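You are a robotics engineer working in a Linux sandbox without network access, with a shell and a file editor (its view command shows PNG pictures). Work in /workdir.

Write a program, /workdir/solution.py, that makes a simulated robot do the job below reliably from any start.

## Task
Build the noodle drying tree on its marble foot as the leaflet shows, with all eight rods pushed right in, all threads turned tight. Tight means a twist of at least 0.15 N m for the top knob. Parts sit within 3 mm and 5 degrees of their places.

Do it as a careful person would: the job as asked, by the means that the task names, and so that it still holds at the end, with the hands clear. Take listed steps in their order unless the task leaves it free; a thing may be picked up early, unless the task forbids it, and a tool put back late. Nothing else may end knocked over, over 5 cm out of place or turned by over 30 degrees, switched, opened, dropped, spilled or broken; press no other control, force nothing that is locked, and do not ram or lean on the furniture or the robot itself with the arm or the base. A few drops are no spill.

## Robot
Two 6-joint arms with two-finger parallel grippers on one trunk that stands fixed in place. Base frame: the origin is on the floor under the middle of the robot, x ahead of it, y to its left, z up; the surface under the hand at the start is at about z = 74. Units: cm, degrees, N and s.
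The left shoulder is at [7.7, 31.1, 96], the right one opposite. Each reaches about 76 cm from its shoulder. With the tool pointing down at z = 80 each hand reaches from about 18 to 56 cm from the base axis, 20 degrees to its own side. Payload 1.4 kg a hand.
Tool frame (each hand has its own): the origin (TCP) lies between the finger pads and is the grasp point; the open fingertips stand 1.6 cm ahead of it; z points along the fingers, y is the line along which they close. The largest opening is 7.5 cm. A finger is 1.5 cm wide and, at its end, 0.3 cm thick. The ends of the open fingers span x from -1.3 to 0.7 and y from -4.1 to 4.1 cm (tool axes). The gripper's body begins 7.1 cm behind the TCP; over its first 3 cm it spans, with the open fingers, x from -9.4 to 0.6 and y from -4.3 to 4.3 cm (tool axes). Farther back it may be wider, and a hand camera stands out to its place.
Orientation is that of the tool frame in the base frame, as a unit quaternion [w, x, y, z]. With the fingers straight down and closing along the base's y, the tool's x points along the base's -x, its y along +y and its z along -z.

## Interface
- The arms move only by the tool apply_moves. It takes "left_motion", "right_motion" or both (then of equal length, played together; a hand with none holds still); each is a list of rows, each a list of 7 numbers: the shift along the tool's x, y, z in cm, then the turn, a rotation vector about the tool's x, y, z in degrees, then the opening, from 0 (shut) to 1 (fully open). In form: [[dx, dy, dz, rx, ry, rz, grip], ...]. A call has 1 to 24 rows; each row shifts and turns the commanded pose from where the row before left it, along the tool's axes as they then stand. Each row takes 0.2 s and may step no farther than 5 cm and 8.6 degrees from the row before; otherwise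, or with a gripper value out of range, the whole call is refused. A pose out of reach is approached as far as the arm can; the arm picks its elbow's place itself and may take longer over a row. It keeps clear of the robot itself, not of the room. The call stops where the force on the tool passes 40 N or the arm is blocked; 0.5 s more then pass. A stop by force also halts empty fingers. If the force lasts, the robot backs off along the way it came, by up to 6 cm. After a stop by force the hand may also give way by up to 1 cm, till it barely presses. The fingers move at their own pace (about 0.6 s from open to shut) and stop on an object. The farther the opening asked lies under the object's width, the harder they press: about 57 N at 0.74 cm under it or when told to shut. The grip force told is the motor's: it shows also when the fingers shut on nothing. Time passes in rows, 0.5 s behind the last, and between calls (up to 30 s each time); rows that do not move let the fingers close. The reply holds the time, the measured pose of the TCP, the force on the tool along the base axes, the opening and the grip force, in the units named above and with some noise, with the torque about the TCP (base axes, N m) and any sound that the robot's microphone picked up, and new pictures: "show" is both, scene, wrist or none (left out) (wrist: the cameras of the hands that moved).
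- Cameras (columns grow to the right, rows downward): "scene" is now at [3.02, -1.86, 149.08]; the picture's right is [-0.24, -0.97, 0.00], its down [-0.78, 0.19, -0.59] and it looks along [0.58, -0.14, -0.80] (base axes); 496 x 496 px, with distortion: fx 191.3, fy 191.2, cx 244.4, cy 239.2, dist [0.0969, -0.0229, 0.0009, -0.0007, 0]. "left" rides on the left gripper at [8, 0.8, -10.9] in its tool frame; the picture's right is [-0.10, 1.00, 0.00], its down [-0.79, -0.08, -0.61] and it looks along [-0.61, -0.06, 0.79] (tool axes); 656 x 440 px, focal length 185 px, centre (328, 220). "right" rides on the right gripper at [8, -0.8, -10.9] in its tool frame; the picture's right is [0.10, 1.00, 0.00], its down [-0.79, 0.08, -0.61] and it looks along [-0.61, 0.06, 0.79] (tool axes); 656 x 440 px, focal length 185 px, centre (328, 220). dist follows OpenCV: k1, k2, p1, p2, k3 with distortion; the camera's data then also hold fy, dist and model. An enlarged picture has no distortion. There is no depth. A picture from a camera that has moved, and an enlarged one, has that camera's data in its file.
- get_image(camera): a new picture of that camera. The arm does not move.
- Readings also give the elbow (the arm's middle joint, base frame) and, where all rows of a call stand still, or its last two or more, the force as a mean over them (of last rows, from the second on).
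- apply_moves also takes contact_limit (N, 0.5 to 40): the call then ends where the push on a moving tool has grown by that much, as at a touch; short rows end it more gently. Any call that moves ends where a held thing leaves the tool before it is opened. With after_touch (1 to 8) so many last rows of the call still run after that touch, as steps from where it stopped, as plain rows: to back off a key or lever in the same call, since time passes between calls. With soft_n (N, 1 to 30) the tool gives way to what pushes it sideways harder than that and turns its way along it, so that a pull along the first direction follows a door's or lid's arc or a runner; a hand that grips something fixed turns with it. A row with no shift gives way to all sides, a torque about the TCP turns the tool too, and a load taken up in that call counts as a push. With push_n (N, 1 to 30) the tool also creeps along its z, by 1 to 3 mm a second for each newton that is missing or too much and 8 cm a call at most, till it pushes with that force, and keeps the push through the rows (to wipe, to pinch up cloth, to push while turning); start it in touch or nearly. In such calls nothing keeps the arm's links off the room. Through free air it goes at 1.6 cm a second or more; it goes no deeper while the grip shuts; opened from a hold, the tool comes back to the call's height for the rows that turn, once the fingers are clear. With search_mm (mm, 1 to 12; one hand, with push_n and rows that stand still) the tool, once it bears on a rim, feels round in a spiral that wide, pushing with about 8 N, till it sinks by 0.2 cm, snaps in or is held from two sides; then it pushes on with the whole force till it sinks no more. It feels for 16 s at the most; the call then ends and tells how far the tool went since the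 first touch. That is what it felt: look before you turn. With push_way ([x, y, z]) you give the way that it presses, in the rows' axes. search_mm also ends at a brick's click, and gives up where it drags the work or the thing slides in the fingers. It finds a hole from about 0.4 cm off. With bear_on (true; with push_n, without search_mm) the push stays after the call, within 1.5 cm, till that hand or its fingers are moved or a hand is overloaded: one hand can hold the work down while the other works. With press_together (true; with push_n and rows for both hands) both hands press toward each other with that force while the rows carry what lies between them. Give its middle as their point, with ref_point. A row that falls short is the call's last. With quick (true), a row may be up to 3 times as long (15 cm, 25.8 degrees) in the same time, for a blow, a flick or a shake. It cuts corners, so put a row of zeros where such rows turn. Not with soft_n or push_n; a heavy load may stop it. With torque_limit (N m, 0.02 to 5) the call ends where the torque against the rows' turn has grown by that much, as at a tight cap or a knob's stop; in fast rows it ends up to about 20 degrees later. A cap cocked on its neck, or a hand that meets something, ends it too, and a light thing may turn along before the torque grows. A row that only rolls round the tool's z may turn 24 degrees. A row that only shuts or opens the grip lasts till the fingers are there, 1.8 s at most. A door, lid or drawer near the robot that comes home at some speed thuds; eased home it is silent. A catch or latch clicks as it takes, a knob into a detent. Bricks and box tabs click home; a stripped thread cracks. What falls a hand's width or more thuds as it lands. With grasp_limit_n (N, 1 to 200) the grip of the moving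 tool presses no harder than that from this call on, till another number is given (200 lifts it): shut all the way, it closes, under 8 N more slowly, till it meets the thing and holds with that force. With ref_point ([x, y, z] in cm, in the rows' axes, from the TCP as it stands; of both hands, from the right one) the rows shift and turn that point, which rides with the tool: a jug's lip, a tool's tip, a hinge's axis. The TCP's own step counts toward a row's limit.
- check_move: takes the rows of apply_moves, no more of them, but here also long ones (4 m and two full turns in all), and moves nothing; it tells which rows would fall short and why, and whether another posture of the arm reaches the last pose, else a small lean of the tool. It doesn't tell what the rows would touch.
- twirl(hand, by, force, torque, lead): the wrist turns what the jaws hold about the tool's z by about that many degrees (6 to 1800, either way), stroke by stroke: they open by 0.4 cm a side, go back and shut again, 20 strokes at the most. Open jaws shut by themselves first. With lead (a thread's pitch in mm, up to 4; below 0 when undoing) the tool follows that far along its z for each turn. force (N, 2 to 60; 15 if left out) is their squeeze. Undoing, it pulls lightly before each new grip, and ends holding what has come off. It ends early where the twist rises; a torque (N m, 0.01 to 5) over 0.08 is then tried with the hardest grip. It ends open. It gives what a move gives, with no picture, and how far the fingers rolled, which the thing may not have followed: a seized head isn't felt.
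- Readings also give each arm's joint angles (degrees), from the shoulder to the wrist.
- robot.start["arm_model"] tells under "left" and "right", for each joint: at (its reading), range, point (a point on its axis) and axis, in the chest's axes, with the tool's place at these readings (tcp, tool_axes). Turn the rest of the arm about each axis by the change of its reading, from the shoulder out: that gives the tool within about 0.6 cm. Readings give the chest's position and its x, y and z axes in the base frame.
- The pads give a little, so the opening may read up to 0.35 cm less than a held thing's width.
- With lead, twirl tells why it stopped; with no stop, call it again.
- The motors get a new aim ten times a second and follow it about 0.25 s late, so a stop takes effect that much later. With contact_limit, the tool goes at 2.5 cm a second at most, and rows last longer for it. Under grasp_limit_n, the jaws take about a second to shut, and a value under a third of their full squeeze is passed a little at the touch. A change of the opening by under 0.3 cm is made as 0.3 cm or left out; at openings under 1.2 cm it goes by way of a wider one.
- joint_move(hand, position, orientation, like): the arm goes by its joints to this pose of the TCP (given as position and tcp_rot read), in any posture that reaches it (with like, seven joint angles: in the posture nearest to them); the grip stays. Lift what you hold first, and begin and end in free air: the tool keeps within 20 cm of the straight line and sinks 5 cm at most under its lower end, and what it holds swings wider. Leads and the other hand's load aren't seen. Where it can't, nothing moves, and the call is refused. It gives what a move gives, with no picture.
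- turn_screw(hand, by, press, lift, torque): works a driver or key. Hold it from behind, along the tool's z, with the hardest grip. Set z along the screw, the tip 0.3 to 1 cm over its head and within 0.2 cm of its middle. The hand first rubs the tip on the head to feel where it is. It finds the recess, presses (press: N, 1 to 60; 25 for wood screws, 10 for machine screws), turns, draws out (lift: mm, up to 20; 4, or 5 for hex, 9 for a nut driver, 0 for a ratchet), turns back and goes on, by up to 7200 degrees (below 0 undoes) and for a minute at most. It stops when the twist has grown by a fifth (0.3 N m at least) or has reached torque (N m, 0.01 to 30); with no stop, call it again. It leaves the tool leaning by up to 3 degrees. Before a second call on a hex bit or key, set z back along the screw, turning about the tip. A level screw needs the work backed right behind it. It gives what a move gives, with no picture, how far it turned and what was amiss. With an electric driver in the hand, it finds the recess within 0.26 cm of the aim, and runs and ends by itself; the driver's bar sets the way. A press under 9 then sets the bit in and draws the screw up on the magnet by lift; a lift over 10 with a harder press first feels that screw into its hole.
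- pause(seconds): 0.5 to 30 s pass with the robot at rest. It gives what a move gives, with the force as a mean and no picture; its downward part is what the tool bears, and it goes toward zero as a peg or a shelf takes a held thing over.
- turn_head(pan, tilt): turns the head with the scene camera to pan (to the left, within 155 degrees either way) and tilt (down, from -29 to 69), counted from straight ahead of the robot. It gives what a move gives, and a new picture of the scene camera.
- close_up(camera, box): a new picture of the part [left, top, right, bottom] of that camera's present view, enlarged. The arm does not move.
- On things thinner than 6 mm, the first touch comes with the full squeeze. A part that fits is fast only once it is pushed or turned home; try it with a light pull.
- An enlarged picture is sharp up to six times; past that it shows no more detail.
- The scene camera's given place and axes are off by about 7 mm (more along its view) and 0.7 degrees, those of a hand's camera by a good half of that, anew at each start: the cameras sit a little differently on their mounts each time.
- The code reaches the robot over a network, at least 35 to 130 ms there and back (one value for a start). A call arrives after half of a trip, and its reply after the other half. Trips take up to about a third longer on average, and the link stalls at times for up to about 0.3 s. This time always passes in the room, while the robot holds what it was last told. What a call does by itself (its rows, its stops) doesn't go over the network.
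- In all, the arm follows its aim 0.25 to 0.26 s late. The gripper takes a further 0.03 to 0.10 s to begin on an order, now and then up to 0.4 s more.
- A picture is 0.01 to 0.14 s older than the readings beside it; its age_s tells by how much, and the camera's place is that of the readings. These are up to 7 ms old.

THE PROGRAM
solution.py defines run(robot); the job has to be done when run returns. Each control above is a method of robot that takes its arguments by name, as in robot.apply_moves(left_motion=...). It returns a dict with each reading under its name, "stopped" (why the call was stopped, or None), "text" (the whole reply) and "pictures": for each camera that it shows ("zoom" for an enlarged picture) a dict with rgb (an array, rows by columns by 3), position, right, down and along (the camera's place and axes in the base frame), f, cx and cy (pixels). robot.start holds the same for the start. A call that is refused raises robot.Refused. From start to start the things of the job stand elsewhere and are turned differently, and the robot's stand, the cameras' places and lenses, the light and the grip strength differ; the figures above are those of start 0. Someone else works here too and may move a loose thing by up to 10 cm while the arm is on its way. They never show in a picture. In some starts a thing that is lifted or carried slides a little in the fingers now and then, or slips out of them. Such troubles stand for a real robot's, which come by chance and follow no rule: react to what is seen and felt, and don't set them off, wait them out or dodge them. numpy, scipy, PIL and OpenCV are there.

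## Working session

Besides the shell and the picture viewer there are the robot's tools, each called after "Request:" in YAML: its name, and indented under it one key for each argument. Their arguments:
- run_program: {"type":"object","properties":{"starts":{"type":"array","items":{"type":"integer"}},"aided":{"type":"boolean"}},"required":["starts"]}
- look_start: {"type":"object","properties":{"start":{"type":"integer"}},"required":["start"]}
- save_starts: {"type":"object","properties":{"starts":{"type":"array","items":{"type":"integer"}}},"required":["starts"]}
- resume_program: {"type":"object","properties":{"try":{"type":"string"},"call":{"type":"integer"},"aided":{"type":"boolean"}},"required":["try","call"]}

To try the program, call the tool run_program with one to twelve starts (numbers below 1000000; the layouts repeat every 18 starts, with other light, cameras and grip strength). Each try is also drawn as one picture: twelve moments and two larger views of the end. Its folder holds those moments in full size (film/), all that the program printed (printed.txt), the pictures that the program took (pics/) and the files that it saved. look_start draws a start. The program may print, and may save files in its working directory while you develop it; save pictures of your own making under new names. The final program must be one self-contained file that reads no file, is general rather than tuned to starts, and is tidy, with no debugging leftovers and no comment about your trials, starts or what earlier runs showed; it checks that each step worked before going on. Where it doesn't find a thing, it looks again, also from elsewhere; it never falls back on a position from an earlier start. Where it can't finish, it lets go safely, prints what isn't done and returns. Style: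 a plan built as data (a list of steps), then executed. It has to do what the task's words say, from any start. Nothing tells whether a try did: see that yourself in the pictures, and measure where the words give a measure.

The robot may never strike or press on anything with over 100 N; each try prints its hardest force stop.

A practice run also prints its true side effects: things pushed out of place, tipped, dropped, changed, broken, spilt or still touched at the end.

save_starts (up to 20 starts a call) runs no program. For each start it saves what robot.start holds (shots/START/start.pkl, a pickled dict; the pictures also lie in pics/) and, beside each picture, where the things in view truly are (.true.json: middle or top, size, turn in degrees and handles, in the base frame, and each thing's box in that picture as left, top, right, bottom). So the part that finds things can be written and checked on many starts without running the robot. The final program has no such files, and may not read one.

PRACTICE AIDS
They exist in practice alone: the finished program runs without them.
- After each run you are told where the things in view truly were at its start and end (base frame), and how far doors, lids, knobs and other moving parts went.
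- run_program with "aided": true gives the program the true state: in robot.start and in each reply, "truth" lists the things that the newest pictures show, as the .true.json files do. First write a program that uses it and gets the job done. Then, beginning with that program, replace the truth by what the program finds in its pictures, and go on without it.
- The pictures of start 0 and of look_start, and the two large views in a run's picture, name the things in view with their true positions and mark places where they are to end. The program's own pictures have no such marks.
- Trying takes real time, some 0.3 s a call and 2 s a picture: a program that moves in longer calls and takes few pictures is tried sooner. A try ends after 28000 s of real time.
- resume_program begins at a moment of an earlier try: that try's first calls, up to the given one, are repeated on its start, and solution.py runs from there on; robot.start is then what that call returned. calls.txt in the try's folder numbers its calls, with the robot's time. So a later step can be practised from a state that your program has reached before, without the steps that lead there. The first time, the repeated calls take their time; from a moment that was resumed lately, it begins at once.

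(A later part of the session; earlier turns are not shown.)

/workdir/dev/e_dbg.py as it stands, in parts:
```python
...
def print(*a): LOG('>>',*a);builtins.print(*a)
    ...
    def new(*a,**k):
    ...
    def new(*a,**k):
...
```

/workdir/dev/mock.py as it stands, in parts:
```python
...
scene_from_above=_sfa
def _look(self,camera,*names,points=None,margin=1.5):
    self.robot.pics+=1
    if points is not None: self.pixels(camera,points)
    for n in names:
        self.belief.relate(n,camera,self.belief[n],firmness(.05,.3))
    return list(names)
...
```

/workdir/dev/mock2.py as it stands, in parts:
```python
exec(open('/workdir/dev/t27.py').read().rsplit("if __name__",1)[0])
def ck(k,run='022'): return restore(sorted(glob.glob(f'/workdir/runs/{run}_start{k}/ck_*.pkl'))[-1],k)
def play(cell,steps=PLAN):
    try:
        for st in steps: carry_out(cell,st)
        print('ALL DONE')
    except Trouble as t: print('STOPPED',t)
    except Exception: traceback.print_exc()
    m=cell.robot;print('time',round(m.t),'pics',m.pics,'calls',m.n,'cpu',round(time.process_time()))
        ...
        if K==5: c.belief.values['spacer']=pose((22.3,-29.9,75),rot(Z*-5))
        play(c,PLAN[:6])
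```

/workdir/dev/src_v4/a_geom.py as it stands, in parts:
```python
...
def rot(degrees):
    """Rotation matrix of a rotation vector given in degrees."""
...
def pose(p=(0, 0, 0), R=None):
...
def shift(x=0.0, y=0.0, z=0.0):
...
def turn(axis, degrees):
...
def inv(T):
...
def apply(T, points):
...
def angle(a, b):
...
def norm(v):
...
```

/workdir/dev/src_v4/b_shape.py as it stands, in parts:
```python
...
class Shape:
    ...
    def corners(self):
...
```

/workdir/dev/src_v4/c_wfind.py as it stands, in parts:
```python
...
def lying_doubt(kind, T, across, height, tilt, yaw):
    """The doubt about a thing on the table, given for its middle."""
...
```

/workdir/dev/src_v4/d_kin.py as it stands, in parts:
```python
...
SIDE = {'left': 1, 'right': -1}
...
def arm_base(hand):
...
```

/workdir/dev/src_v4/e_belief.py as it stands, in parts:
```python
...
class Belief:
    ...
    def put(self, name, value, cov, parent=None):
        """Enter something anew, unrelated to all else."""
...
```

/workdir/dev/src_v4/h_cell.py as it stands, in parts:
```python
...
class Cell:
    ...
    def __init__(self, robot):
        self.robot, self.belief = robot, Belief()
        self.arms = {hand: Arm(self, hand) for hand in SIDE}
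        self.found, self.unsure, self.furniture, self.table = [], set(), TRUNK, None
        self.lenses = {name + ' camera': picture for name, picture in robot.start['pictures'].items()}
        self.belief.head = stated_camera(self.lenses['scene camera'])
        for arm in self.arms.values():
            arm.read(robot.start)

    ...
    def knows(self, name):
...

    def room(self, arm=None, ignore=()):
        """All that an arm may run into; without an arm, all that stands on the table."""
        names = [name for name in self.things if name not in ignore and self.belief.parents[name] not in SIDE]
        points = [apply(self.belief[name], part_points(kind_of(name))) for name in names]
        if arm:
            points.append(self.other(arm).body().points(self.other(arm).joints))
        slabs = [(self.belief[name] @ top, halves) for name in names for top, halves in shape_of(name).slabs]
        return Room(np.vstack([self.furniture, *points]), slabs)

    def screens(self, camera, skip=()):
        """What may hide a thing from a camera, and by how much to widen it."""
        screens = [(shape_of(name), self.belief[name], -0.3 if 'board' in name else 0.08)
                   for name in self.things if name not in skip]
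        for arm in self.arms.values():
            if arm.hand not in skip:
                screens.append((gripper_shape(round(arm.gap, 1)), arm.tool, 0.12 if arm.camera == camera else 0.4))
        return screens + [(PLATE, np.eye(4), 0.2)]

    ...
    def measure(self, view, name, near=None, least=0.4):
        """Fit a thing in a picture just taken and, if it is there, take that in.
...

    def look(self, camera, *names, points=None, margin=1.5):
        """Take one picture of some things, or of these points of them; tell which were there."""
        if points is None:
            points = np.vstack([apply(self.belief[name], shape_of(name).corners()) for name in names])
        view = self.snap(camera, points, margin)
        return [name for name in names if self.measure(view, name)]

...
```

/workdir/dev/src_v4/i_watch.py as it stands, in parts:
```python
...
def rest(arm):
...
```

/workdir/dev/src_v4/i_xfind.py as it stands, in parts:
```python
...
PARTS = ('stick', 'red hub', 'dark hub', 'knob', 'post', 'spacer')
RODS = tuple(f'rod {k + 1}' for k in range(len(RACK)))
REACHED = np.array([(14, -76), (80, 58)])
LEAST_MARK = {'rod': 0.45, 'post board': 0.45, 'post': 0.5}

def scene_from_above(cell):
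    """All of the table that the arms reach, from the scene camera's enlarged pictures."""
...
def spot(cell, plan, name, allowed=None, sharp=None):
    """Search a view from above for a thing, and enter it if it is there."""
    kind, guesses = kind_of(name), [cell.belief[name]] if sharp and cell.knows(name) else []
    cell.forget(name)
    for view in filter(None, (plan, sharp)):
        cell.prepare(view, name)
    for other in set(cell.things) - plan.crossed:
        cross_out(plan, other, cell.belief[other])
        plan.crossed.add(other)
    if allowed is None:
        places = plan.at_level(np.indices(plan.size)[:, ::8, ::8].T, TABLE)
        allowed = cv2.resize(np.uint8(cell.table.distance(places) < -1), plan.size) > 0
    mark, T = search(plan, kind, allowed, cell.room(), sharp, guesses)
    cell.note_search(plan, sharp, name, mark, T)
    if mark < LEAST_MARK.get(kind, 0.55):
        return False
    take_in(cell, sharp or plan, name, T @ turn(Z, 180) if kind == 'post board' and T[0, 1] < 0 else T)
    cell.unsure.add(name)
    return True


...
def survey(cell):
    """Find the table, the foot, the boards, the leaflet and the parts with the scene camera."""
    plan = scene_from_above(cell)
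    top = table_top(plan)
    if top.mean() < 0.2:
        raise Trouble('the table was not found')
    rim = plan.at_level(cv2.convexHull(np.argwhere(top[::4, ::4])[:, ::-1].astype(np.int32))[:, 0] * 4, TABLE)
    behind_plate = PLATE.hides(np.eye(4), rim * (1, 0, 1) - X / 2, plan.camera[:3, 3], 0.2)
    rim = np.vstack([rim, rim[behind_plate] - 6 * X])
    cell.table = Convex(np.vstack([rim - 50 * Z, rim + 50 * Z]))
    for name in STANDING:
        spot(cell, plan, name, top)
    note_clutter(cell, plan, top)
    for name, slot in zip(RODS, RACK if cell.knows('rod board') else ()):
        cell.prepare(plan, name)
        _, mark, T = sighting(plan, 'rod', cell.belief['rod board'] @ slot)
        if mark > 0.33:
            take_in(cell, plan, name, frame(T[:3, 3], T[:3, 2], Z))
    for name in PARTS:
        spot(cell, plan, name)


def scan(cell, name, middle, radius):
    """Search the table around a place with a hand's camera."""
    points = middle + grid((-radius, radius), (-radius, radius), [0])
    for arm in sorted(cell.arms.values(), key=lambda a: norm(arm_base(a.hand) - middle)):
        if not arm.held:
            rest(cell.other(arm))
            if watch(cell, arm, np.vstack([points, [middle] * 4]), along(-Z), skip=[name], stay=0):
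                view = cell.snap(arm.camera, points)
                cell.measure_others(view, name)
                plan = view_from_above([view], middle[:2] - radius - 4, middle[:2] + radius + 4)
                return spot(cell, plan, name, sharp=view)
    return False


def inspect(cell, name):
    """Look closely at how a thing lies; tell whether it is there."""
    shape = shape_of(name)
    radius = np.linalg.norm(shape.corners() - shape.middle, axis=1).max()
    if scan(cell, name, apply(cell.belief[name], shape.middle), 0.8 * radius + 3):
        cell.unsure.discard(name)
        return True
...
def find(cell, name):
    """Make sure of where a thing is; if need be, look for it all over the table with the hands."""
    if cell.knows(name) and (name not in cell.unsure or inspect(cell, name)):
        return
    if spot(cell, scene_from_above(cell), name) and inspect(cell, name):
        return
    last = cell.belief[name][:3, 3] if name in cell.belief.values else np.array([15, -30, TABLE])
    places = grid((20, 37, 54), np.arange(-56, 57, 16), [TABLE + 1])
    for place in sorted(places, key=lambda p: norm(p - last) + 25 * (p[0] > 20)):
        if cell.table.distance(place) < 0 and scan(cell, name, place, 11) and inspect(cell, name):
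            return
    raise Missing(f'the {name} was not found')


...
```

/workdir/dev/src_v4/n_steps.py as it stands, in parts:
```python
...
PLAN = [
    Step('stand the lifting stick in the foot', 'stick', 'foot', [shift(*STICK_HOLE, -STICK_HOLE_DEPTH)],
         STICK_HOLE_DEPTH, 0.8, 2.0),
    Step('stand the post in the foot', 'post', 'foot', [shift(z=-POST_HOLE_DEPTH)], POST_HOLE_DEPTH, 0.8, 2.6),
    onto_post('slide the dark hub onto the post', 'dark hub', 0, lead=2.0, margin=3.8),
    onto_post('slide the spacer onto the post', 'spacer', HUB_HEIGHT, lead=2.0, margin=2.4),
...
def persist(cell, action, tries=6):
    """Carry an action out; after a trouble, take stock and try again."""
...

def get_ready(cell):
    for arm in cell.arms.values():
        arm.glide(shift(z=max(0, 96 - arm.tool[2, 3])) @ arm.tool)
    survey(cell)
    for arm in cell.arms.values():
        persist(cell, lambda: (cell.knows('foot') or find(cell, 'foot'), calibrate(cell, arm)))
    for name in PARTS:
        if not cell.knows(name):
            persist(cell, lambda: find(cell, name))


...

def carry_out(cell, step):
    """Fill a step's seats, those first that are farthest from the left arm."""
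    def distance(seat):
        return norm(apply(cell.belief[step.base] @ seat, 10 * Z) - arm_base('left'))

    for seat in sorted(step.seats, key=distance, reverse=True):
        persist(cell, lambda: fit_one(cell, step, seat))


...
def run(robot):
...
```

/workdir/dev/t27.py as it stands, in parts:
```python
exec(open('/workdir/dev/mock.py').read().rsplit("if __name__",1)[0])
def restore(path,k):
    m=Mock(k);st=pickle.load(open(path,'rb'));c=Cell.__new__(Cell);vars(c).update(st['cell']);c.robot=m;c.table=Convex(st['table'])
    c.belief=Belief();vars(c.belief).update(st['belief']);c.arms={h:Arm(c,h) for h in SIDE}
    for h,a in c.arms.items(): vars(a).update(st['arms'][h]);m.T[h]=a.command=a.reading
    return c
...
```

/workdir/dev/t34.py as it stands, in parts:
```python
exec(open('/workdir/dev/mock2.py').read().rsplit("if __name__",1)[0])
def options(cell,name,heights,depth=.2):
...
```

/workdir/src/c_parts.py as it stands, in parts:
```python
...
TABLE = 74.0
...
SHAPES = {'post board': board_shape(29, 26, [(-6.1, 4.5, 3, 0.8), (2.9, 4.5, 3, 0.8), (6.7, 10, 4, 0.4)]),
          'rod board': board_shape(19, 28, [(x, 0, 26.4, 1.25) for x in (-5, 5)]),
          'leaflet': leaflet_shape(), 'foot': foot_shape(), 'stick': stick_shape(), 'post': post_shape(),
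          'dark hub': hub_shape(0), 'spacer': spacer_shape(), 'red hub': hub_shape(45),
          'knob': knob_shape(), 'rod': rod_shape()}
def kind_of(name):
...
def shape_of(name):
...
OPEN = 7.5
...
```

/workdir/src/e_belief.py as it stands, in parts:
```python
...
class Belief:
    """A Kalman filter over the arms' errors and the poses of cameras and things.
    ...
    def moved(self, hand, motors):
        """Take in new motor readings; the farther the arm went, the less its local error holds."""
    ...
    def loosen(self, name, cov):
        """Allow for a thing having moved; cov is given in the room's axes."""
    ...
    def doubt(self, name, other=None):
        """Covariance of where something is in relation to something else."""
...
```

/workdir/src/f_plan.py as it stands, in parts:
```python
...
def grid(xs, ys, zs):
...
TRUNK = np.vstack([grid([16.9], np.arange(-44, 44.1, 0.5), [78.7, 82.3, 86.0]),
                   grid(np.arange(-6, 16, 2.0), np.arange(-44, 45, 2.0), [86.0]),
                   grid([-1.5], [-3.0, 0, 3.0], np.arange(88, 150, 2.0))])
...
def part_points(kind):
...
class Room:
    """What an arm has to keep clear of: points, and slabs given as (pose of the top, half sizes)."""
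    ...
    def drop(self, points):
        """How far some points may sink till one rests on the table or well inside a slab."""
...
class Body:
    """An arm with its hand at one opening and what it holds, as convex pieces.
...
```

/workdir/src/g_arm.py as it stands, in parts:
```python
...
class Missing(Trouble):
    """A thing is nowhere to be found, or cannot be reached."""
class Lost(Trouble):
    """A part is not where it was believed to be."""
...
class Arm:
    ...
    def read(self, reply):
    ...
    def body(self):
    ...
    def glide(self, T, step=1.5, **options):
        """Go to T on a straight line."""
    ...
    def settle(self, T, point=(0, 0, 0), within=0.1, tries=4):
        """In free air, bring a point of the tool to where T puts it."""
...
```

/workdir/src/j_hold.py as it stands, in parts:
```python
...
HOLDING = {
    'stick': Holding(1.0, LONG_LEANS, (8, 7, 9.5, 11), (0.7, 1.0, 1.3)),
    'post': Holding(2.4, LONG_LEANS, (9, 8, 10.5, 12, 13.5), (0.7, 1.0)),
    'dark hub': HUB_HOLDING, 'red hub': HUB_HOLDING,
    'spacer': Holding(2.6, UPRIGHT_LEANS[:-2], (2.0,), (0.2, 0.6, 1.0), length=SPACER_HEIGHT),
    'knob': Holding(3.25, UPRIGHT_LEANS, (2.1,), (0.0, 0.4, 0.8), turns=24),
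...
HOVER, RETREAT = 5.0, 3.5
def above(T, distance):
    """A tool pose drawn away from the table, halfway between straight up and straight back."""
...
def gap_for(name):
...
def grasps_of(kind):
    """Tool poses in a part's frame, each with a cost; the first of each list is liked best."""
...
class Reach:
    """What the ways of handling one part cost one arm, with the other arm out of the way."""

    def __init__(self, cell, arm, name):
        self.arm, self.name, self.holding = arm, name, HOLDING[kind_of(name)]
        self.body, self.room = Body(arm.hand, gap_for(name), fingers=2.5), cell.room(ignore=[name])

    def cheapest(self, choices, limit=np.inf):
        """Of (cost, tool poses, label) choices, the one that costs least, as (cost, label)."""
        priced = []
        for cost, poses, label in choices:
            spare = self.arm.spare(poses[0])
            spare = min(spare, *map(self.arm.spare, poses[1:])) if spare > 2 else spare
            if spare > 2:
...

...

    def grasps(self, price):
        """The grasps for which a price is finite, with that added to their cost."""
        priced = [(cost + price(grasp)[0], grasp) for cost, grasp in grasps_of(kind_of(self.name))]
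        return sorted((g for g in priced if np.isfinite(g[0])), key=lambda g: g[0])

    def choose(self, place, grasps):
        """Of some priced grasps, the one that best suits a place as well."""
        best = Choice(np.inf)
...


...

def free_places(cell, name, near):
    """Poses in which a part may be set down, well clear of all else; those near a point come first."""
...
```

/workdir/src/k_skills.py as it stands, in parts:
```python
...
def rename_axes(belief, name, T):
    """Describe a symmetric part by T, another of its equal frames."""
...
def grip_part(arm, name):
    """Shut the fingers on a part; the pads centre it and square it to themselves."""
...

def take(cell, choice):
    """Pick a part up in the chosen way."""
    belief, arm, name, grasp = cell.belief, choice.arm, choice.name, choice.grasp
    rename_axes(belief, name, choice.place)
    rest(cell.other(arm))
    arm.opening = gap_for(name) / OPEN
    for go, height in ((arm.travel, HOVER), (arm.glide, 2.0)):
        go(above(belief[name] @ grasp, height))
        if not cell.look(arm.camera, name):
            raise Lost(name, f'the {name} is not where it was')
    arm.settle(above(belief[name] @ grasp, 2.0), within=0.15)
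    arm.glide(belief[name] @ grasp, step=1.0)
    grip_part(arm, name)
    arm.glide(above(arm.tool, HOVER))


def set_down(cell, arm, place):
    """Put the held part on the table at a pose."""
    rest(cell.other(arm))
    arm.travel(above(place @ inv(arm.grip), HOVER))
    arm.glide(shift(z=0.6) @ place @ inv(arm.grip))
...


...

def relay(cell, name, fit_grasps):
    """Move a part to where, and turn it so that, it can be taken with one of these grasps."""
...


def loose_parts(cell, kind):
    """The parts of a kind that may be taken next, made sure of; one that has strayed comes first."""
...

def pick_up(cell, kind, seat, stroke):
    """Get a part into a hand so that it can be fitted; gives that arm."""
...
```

```bash
cd /workdir; export OMP_NUM_THREADS=1; python3 - <<'E'
def sub(f,a,b,n=1):
    s=open(f).read();assert s.count(a)>=1,(f,a);open(f,'w').write(s.replace(a,b) if n==0 else s.replace(a,b,n))
def cut(f,a,b,new):
    s=open(f).read();i=s.index(a);j=s.index(b,i) if b else len(s);open(f,'w').write(s[:i]+new+s[j:])
f='src/i_xfind.py'
sub(f,"cell.table.distance(places) < -1)","cell.table.distance(places) < -2.5)")
cut(f,"    last = cell.belief[name][:3, 3] if","    raise Missing(f'the {name} was not found')",'''    places = grid((20, 37, 54), np.arange(-56, 57, 16), [TABLE + 1])
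    for place in sorted(places, key=lambda p: norm(p - last) + 15 * (p[0] > 20)):
        if cell.table.distance(place) < 0 and scan(cell, name, place, 11) and inspect(cell, name):
            return
''')
sub(f,'''    if cell.knows(name) and (name not in cell.unsure or inspect(cell, name)):
        return
    if spot(cell, scene_from_above(cell), name) and inspect(cell, name):
        return
''','''    last = apply(cell.belief[name], shape_of(name).middle) if name in cell.belief.values else BLIND_SPOT
    if cell.knows(name) and (name not in cell.unsure or inspect(cell, name)):
        return
    if spot(cell, scene_from_above(cell), name) and inspect(cell, name):
        return
    if scan(cell, name, np.r_[last[:2], TABLE + 1], 13) and inspect(cell, name):
        return
''')
sub(f,"LEAST_MARK =","BLIND_SPOT = np.array([20, -30, TABLE])    # the plate hides the table's near edge from the head\nLEAST_MARK =")
f='src/h_cell.py'
cut(f,"    def room(self","    def screens(",'''    def room(self, arm=None, moved=None):
        """All that an arm may run into; without an arm, all that stands on the table.

        moved gives other poses to suppose for some things, or None to suppose them gone.
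        """
        poses = {name: self.belief[name] for name in self.things if self.belief.parents[name] not in SIDE}
        poses = {name: T for name, T in (poses | (moved or {})).items() if T is not None}
        points = [apply(T, part_points(kind_of(name))) for name, T in poses.items()]
        if arm:
            points.append(self.other(arm).body().points(self.other(arm).joints))
        slabs = [(T @ top, halves) for name, T in poses.items() for top, halves in shape_of(name).slabs]
        return Room(np.vstack([self.furniture, *points]), slabs)

''')
sub(f,"        self.found, self.unsure, self.furniture, self.table = [], set(), TRUNK, None\n","        self.found, self.unsure, self.furniture, self.table = [], set(), TRUNK, None\n        self.tried = {}    # for each part, the grasps with which it has been taken or missed\n")
f='src/j_hold.py'
cut(f,"    def __init__(self, cell, arm, name):","    def cheapest",'''    def __init__(self, cell, arm, name, moved=None):
        self.arm, self.name, self.holding = arm, name, HOLDING[kind_of(name)]
        self.body, self.room = Body(arm.hand, gap_for(name), fingers=2.5), cell.room(moved={name: None, **(moved or {})})
        self.tried = [grasp for hand, grasp in cell.tried.get(name, ()) if hand == arm.hand]

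''')
cut(f,"    def grasps(self, price):","    def choose(",'''    def grasps(self, price):
        """The grasps for which a price is finite, with that added to their cost; those tried before cost more."""
        priced = [(cost + price(grasp)[0] + 0.8 * sum(angle(grasp[:3, 2], old[:3, 2]) < 8 for old in self.tried), grasp)
                  for cost, grasp in grasps_of(kind_of(self.name))]
        return sorted((g for g in priced if np.isfinite(g[0])), key=lambda g: g[0])

''')
cut(f,"def free_places(",None,'''class Errand:
    """The grasps with which a kind of part can go into a seat, supposing that some things have moved."""

    def __init__(self, cell, name, seat, stroke, moved=None):
        self.cell, self.moved = cell, moved
        reaches = [Reach(cell, arm, name, moved) for arm in cell.arms.values()]
        self.grasps = {reach.arm: reach.grasps(functools.partial(reach.fitting, seat, stroke)) for reach in reaches}

    def choose(self, name, place):
        return min(Reach(self.cell, arm, name, self.moved).choose(place, grasps) for arm, grasps in self.grasps.items())


def resting_turns(kind):
    """The ways in which a kind of part may be set down."""
    upright = [] if kind in ('stick', 'post', 'rod') else [0] if kind == 'knob' else [0, 30, 60]
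    lying = [] if 'hub' in kind or kind == 'knob' else range(0, 180 if HOLDING[kind].length else 360, 30)
    return [rot(Z * way) for way in upright] + [rot(Z * way) @ rot(Y * 90) for way in lying]


def free_places(cell, name, near):
    """Poses in which a part may be set down, well clear of all else; those near a point come first."""
    kind, room = kind_of(name), cell.room(moved={name: None})
    shape, things, kept = SHAPES[kind], KDTree(room.points[:, :2]), []

    def is_free(T):
        points = apply(T, part_points(kind))
        for top, halves in room.slabs:
            beside = (np.abs(apply(inv(top), points)[:, :2]) - halves).max(axis=1)
            if beside.min() < 1.5 and (beside.max() > -1.5 or min(halves) < 9):
                return False
        return cell.table.distance(points).max() < -6.5 and things.query(points[:, :2])[0].min() > 3.5

    for spot_at in sorted(grid(np.arange(24, 57, 2.0), np.arange(-50, 51, 2.0), [TABLE]), key=lambda p: norm(p - near)):
        if len(kept) < 12 and all(norm(spot_at - other) > 6 for other in kept):
            places = list(filter(is_free, (pose(spot_at, R) @ pose(-shape.middle) for R in resting_turns(kind))))
            kept += [spot_at] * bool(places)
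            yield from (shift(z=-room.drop(apply(T, shape.corners()))) @ T for T in places)
''')
f='src/k_skills.py'
cut(f,"def take(","def set_down(",'''def take(cell, choice):
    """Pick a part up in the chosen way."""
    belief, arm, name, grasp = cell.belief, choice.arm, choice.name, choice.grasp
    cell.tried.setdefault(name, []).append((arm.hand, grasp))
    rename_axes(belief, name, choice.place)
    rest(cell.other(arm))
    arm.opening = gap_for(name) / OPEN
    for go, height in ((arm.travel, HOVER), (arm.glide, 2.0)):
        go(above(belief[name] @ grasp, height))
        if not cell.look(arm.camera, name, least=0.5):
            belief.loosen(name, lying_doubt(kind_of(name), belief[name], 0.7, 0.2, 1.5, 4))
            if not cell.look(arm.camera, name, least=0.6):
                raise Lost(name, f'the {name} is not where it was')
    arm.settle(above(belief[name] @ grasp, 2.0), within=0.15)
    arm.glide(belief[name] @ grasp, step=1.0)
    grip_part(arm, name)
    arm.glide(above(arm.tool, HOVER))


''')
cut(f,"def relay(","def loose_parts(",'''def relay(cell, name, price):
    """Move a part to a free place for which a price is low; tell whether there was a way to."""
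    reaches = [Reach(cell, arm, name) for arm in cell.arms.values()]
    here, best = cell.belief[name], (np.inf, None)
    grasps = [reach.grasps(functools.partial(reach.taking, here)) for reach in reaches]
    for place in free_places(cell, name, here[:3, 3]) if any(grasps) else ():
        first = min(reach.choose(place, some) for reach, some in zip(reaches, grasps))
        if first.cost < best[0]:
            best = min(best, (first.cost + price(place), first), key=lambda b: b[0])
        if best[0] < 4:
            break
    if first := best[1]:
        take(cell, Reach(cell, first.arm, name).choose(here, [(0, first.grasp)]))
        set_down(cell, first.arm, first.place)
    return bool(first)


def rearrange(cell, name, errand):
    """Lay a part so that it suits an errand; if it is hemmed in, move the nearest other part away first."""
    own = KDTree(apply(cell.belief[name], part_points(kind_of(name))))

    def distance(other, place):
        return own.query(apply(place, part_points(kind_of(other))))[0].min()

    if relay(cell, name, lambda place: errand.choose(name, place).cost):
        return
    others = [other for other in PARTS + RODS if other != name and cell.knows(other) and not cell.belief.parents[other]]
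    for gap, other in sorted((distance(other, cell.belief[other]), other) for other in others):
        if gap < 10:
            find(cell, other)
            if relay(cell, other, lambda place: 0 if distance(other, place) > 12 else np.inf):
                return
    raise Missing(f'the {name} lies where it cannot be taken')


''')
cut(f,"def pick_up(",None,'''def way_to_take(cell, kind, seat, stroke, moved=None):
    """Choose a part and a grasp that will serve to fit it, laying things out anew where there is none."""
    for _ in range(4):
        names = loose_parts(cell, kind)
        errand = Errand(cell, names[0], seat(), stroke, moved)
        choices = [errand.choose(name, cell.belief[name]) for name in names]
        if min(choices).arm:
            return min(choices, key=lambda c: c.cost - 0.02 * norm(c.place[:3, 3] - arm_base('right')) if c.arm else np.inf)
        rearrange(cell, names[0], errand)
    raise Missing(f'the {kind} could not be taken so that it fits')
''')
f='src/h_cell.py'
sub(f,"def look(self, camera, *names, points=None, margin=1.5):","def look(self, camera, *names, points=None, margin=1.5, least=0.4):")
sub(f,"if self.measure(view, name)]","if self.measure(view, name, least=least)]")
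f='src/n_steps.py'
cut(f,"    for name in PARTS:\n        if not","def carry_out",'''    for name in PARTS:
        if not cell.knows(name):
            persist(cell, lambda: find(cell, name))


def lay_out(cell, steps):
    """While nothing stands in the way yet, move the parts that could not be taken in their turn."""
    built = {}
    for step in steps:
        seat = built.get(step.base, cell.belief[step.base]) @ step.seats[0]
        persist(cell, lambda: way_to_take(cell, step.part, lambda: seat, step.stroke, built))
        built[step.part] = seat


def fit_one(cell, step, seat):
    find(cell, 'foot')
    if not any(arm.held for arm in cell.arms.values()):
        take(cell, way_to_take(cell, step.part, lambda: cell.belief[step.base] @ seat, step.stroke))
    arm = next(arm for arm in cell.arms.values() if arm.held)
    rest(cell.other(arm))
    step.skill(cell, arm, step, seat).run()


''')
sub(f,"        get_ready(cell)\n","        get_ready(cell)\n        lay_out(cell, [step for step in PLAN if step.part in PARTS])\n")
sub('dev/mock.py',"points=None,margin=1.5)","points=None,margin=1.5,least=0)")
sub('dev/t27.py',"    c.belief=Belief();vars(c.belief).update(st['belief']);","    c.tried={};c.belief=Belief();new=c.belief;c.belief=Belief();vars(c.belief).update(st['belief'])\n    if len(c.belief.values['left'])==16:\n        old=c.belief;c.belief=new;new.head=old.head;new.motors=old.motors\n        for n in c.found: new.put(n,old.values[n],doubt(.1,.3),old.parents[n])\n    ")
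sub('dev/mock2.py',"        for st in steps: carry_out","        lay_out(cell,PLAN[:6]);print('laid out')\n        for st in steps: carry_out")
sub('dev/mock2.py',"play(c,PLAN[:6])","play(c)")
E
(python3 dev/mock2.py 115 113 > /tmp/a.txt 2>&1 &); python3 dev/mock2.py 124 109 > /tmp/b.txt 2>&1; sleep 30; cat /tmp/a.txt /tmp/b.txt
```

```text
=== start 115
TAKE t0 cpu2 spacer right cost 0.06 [0.259 0.    2.966] lean -15
  SET DOWN spacer [ 26.    -32.     74.956] [0. 0. 1.]
  inspect spacer right
TAKE t12 cpu7 red hub left cost 1.96 [0.5   0.    2.566] lean -30
  SET DOWN red hub [40. 34. 74.] [0. 0. 1.]
  inspect red hub left
laid out
TAKE t45 cpu9 stick right cost 4.69 [1.126 0.    8.65 ] lean -60
TAKE t79 cpu10 post right cost 2.45 [-0.848  0.    14.03 ] lean 58
TAKE t110 cpu12 dark hub right cost 3.14 [-0.574  0.     2.519] lean 35
TAKE t141 cpu14 spacer right cost 1.26 [-0.423  0.     2.906] lean 25
TAKE t174 cpu15 red hub left cost 1.22 [-0.707  0.     2.407] lean 45
TAKE t203 cpu20 knob right cost 0.94 [-0.459  0.     2.755] lean 35
TAKE t365 cpu26 rod 3 right cost 2.62 [1.083 0.    6.625] lean -60
TAKE t399 cpu30 rod 6 left cost 0.67 [-1.207  0.     7.824] lean 75
TAKE t430 cpu34 rod 5 left cost 0.70 [-1.207  0.     7.824] lean 75
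TAKE t460 cpu37 rod 8 left cost 1.76 [1.083 0.    8.125] lean -60
TAKE t488 cpu40 rod 7 left cost 1.96 [-1.207  0.     7.176] lean 105
TAKE t515 cpu42 rod 4 left cost 0.94 [-1.25  0.    7.5 ] lean 90
TAKE t548 cpu47 rod 2 left cost 1.02 [-1.207  0.     7.824] lean 75
TAKE t580 cpu49 rod 1 right cost 2.87 [1.083 0.    8.125] lean -60
ALL DONE
time 610 pics 121 calls 292 cpu 50
=== start 113
TAKE t0 cpu52 spacer right cost 0.15 [0.259 0.    2.966] lean -15
  SET DOWN spacer [ 26.    -24.     74.977] [0. 0. 1.]
  inspect spacer right
laid out
TAKE t20 cpu55 stick right cost 1.37 [-1.178  0.     8.549] lean 65
TAKE t44 cpu56 post right cost 3.06 [-0.848  0.    14.03 ] lean 58
TAKE t76 cpu58 dark hub left cost 4.91 [-0.574  0.     2.519] lean 35
TAKE t115 cpu60 spacer left cost 1.08 [-0.707  0.     2.707] lean 45
TAKE t148 cpu62 red hub left cost 2.07 [-0.819  0.     2.274] lean 55
TAKE t184 cpu66 knob left cost 1.60 [-0.566  0.     2.666] lean 45
TAKE t347 cpu71 rod 8 left cost 0.98 [-1.25  0.    7.5 ] lean 90
TAKE t379 cpu74 rod 7 left cost 0.86 [-1.25  0.    7.5 ] lean 90
TAKE t416 cpu78 rod 5 left cost 1.30 [-1.207  0.     7.824] lean 75
TAKE t455 cpu83 rod 6 left cost 1.66 [-1.083  0.     8.125] lean 60
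TAKE t497 cpu88 rod 4 left cost 2.52 [-1.104  0.     6.913] lean 118
TAKE t532 cpu91 rod 3 left cost 0.68 [-1.207  0.     7.824] lean 75
TAKE t570 cpu95 rod 2 left cost 0.92 [-1.25  0.    7.5 ] lean 90
TAKE t607 cpu99 rod 1 left cost 3.60 [1.207 0.    7.824] lean -75
ALL DONE
time 638 pics 118 calls 293 cpu 100
=== start 124
laid out
TAKE t0 cpu4 stick right cost 3.75 [1.126 0.    8.65 ] lean -60
TAKE t29 cpu5 post right cost 2.78 [-0.848  0.    14.03 ] lean 58
TAKE t60 cpu6 dark hub left cost 1.94 [-0.707  0.     2.407] lean 45
TAKE t88 cpu8 spacer right cost 1.83 [-0.906  0.     2.423] lean 65
TAKE t121 cpu10 red hub right cost 3.69 [0.155 0.    2.28 ] lean -15
TAKE t154 cpu12 knob right cost 0.93 [-0.459  0.     2.755] lean 35
TAKE t324 cpu18 rod 2 right cost 1.91 [1.083 0.    8.125] lean -60
TAKE t359 cpu23 rod 7 left cost 0.76 [-1.25  0.    7.5 ] lean 90
TAKE t392 cpu26 rod 5 left cost 0.59 [-1.207  0.     7.824] lean 75
TAKE t422 cpu29 rod 8 left cost 1.63 [1.083 0.    8.125] lean -60
TAKE t448 cpu31 rod 6 left cost 1.88 [-1.104  0.     6.913] lean 118
TAKE t476 cpu34 rod 4 left cost 0.76 [-1.25  0.    7.5 ] lean 90
TAKE t508 cpu37 rod 1 left cost 0.77 [-1.207  0.     7.824] lean 75
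TAKE t539 cpu39 rod 3 left cost 1.47 [1.207 0.    7.824] lean -75
ALL DONE
time 570 pics 115 calls 270 cpu 40
=== start 109
laid out
TAKE t0 cpu43 stick right cost 1.96 [-1.178  0.     8.549] lean 65
TAKE t28 cpu45 post right cost 2.60 [-0.906  0.    13.923] lean 65
TAKE t65 cpu46 dark hub left cost 1.90 [-0.819  0.     2.274] lean 55
TAKE t94 cpu48 spacer right cost 0.90 [-0.574  0.     2.819] lean 35
TAKE t127 cpu49 red hub right cost 1.16 [-0.423  0.     2.606] lean 25
TAKE t161 cpu53 knob right cost 1.44 [-0.655  0.     2.559] lean 55
TAKE t328 cpu58 rod 8 right cost 1.43 [-1.207  0.     7.176] lean 105
TAKE t362 cpu63 rod 5 left cost 0.80 [-1.207  0.     7.824] lean 75
TAKE t392 cpu67 rod 4 left cost 0.75 [-1.207  0.     7.824] lean 75
TAKE t431 cpu76 rod 2 left cost 1.67 [1.083 0.    8.125] lean -60
TAKE t464 cpu84 rod 7 right cost 1.54 [-1.207  0.     7.176] lean 105
TAKE t500 cpu87 rod 3 left cost 1.23 [-1.25  0.    7.5 ] lean 90
TAKE t531 cpu90 rod 1 left cost 0.87 [-1.207  0.     7.824] lean 75
TAKE t563 cpu93 rod 6 right cost 1.71 [-1.207  0.     5.676] lean 105
ALL DONE
time 597 pics 115 calls 277 cpu 94
```

```bash
cd /workdir && ls && wc -l src/*.py dev/*.py && cat dev/mk.sh && cat dev/head.py
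```

```text
__pycache__
dev
layouts.py
pics
runs
shots
solution.py
src
start0
    96 src/a_geom.py
   186 src/b_shape.py
   120 src/c_parts.py
   228 src/c_view.py
   159 src/c_wfind.py
    75 src/d_kin.py
   149 src/e_belief.py
   175 src/f_plan.py
   157 src/g_arm.py
   152 src/h_cell.py
    51 src/i_watch.py
   145 src/i_xfind.py
   155 src/j_hold.py
   133 src/k_skills.py
   161 src/l_fit.py
    99 src/m_screw.py
   121 src/n_steps.py
    48 dev/base0.py
    73 dev/batch.py
    12 dev/cmp.py
    48 dev/e1.py
     9 dev/e10.py
    19 dev/e11.py
    16 dev/e2.py
    24 dev/e3.py
    44 dev/e4.py
    23 dev/e5.py
    37 dev/e6.py
    18 dev/e7.py
    44 dev/e8.py
    21 dev/e9.py
    19 dev/e_b.py
    10 dev/e_common.py
    79 dev/e_dbg.py
    49 dev/ekf.py
    10 dev/head.py
    17 dev/kin0.py
    81 dev/load.py
    68 dev/mock.py
    15 dev/mock2.py
    14 dev/mont.py
    36 dev/replay.py
    34 dev/rr.py
    23 dev/sv.py
    17 dev/t1.py
    19 dev/t10.py
    23 dev/t11.py
    19 dev/t12.py
     7 dev/t13.py
    15 dev/t14.py
    21 dev/t15.py
    14 dev/t16.py
    15 dev/t17.py
     9 dev/t18.py
    17 dev/t19.py
    17 dev/t2.py
    12 dev/t20.py
    19 dev/t21.py
    11 dev/t22.py
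    12 dev/t23.py
    25 dev/t24.py
    17 dev/t25.py
    21 dev/t26.py
    25 dev/t27.py
     7 dev/t28.py
    20 dev/t29.py
    23 dev/t3.py
    25 dev/t30.py
    18 dev/t31.py
    11 dev/t32.py
     8 dev/t33.py
    18 dev/t34.py
     7 dev/t35.py
    20 dev/t36.py
    45 dev/t4.py
     6 dev/t5.py
    12 dev/t6.py
    13 dev/t7.py
    37 dev/t8.py
    47 dev/t9.py
     8 dev/txt.py
  3913 total
#!/bin/bash
# usage: mk.sh main.py  -> solution.py = head + src + main
cd /workdir
( cat dev/head.py; for f in src/*.py; do echo; echo; cat $f; done; echo; cat "$@" ) > solution.py
python3 -m py_compile solution.py
import functools
import itertools
from dataclasses import dataclass, field

import cv2
import numpy as np
from scipy.optimize import least_squares
from scipy.spatial import ConvexHull, KDTree
from scipy.spatial.distance import cdist
from scipy.spatial.transform import Rotation
```

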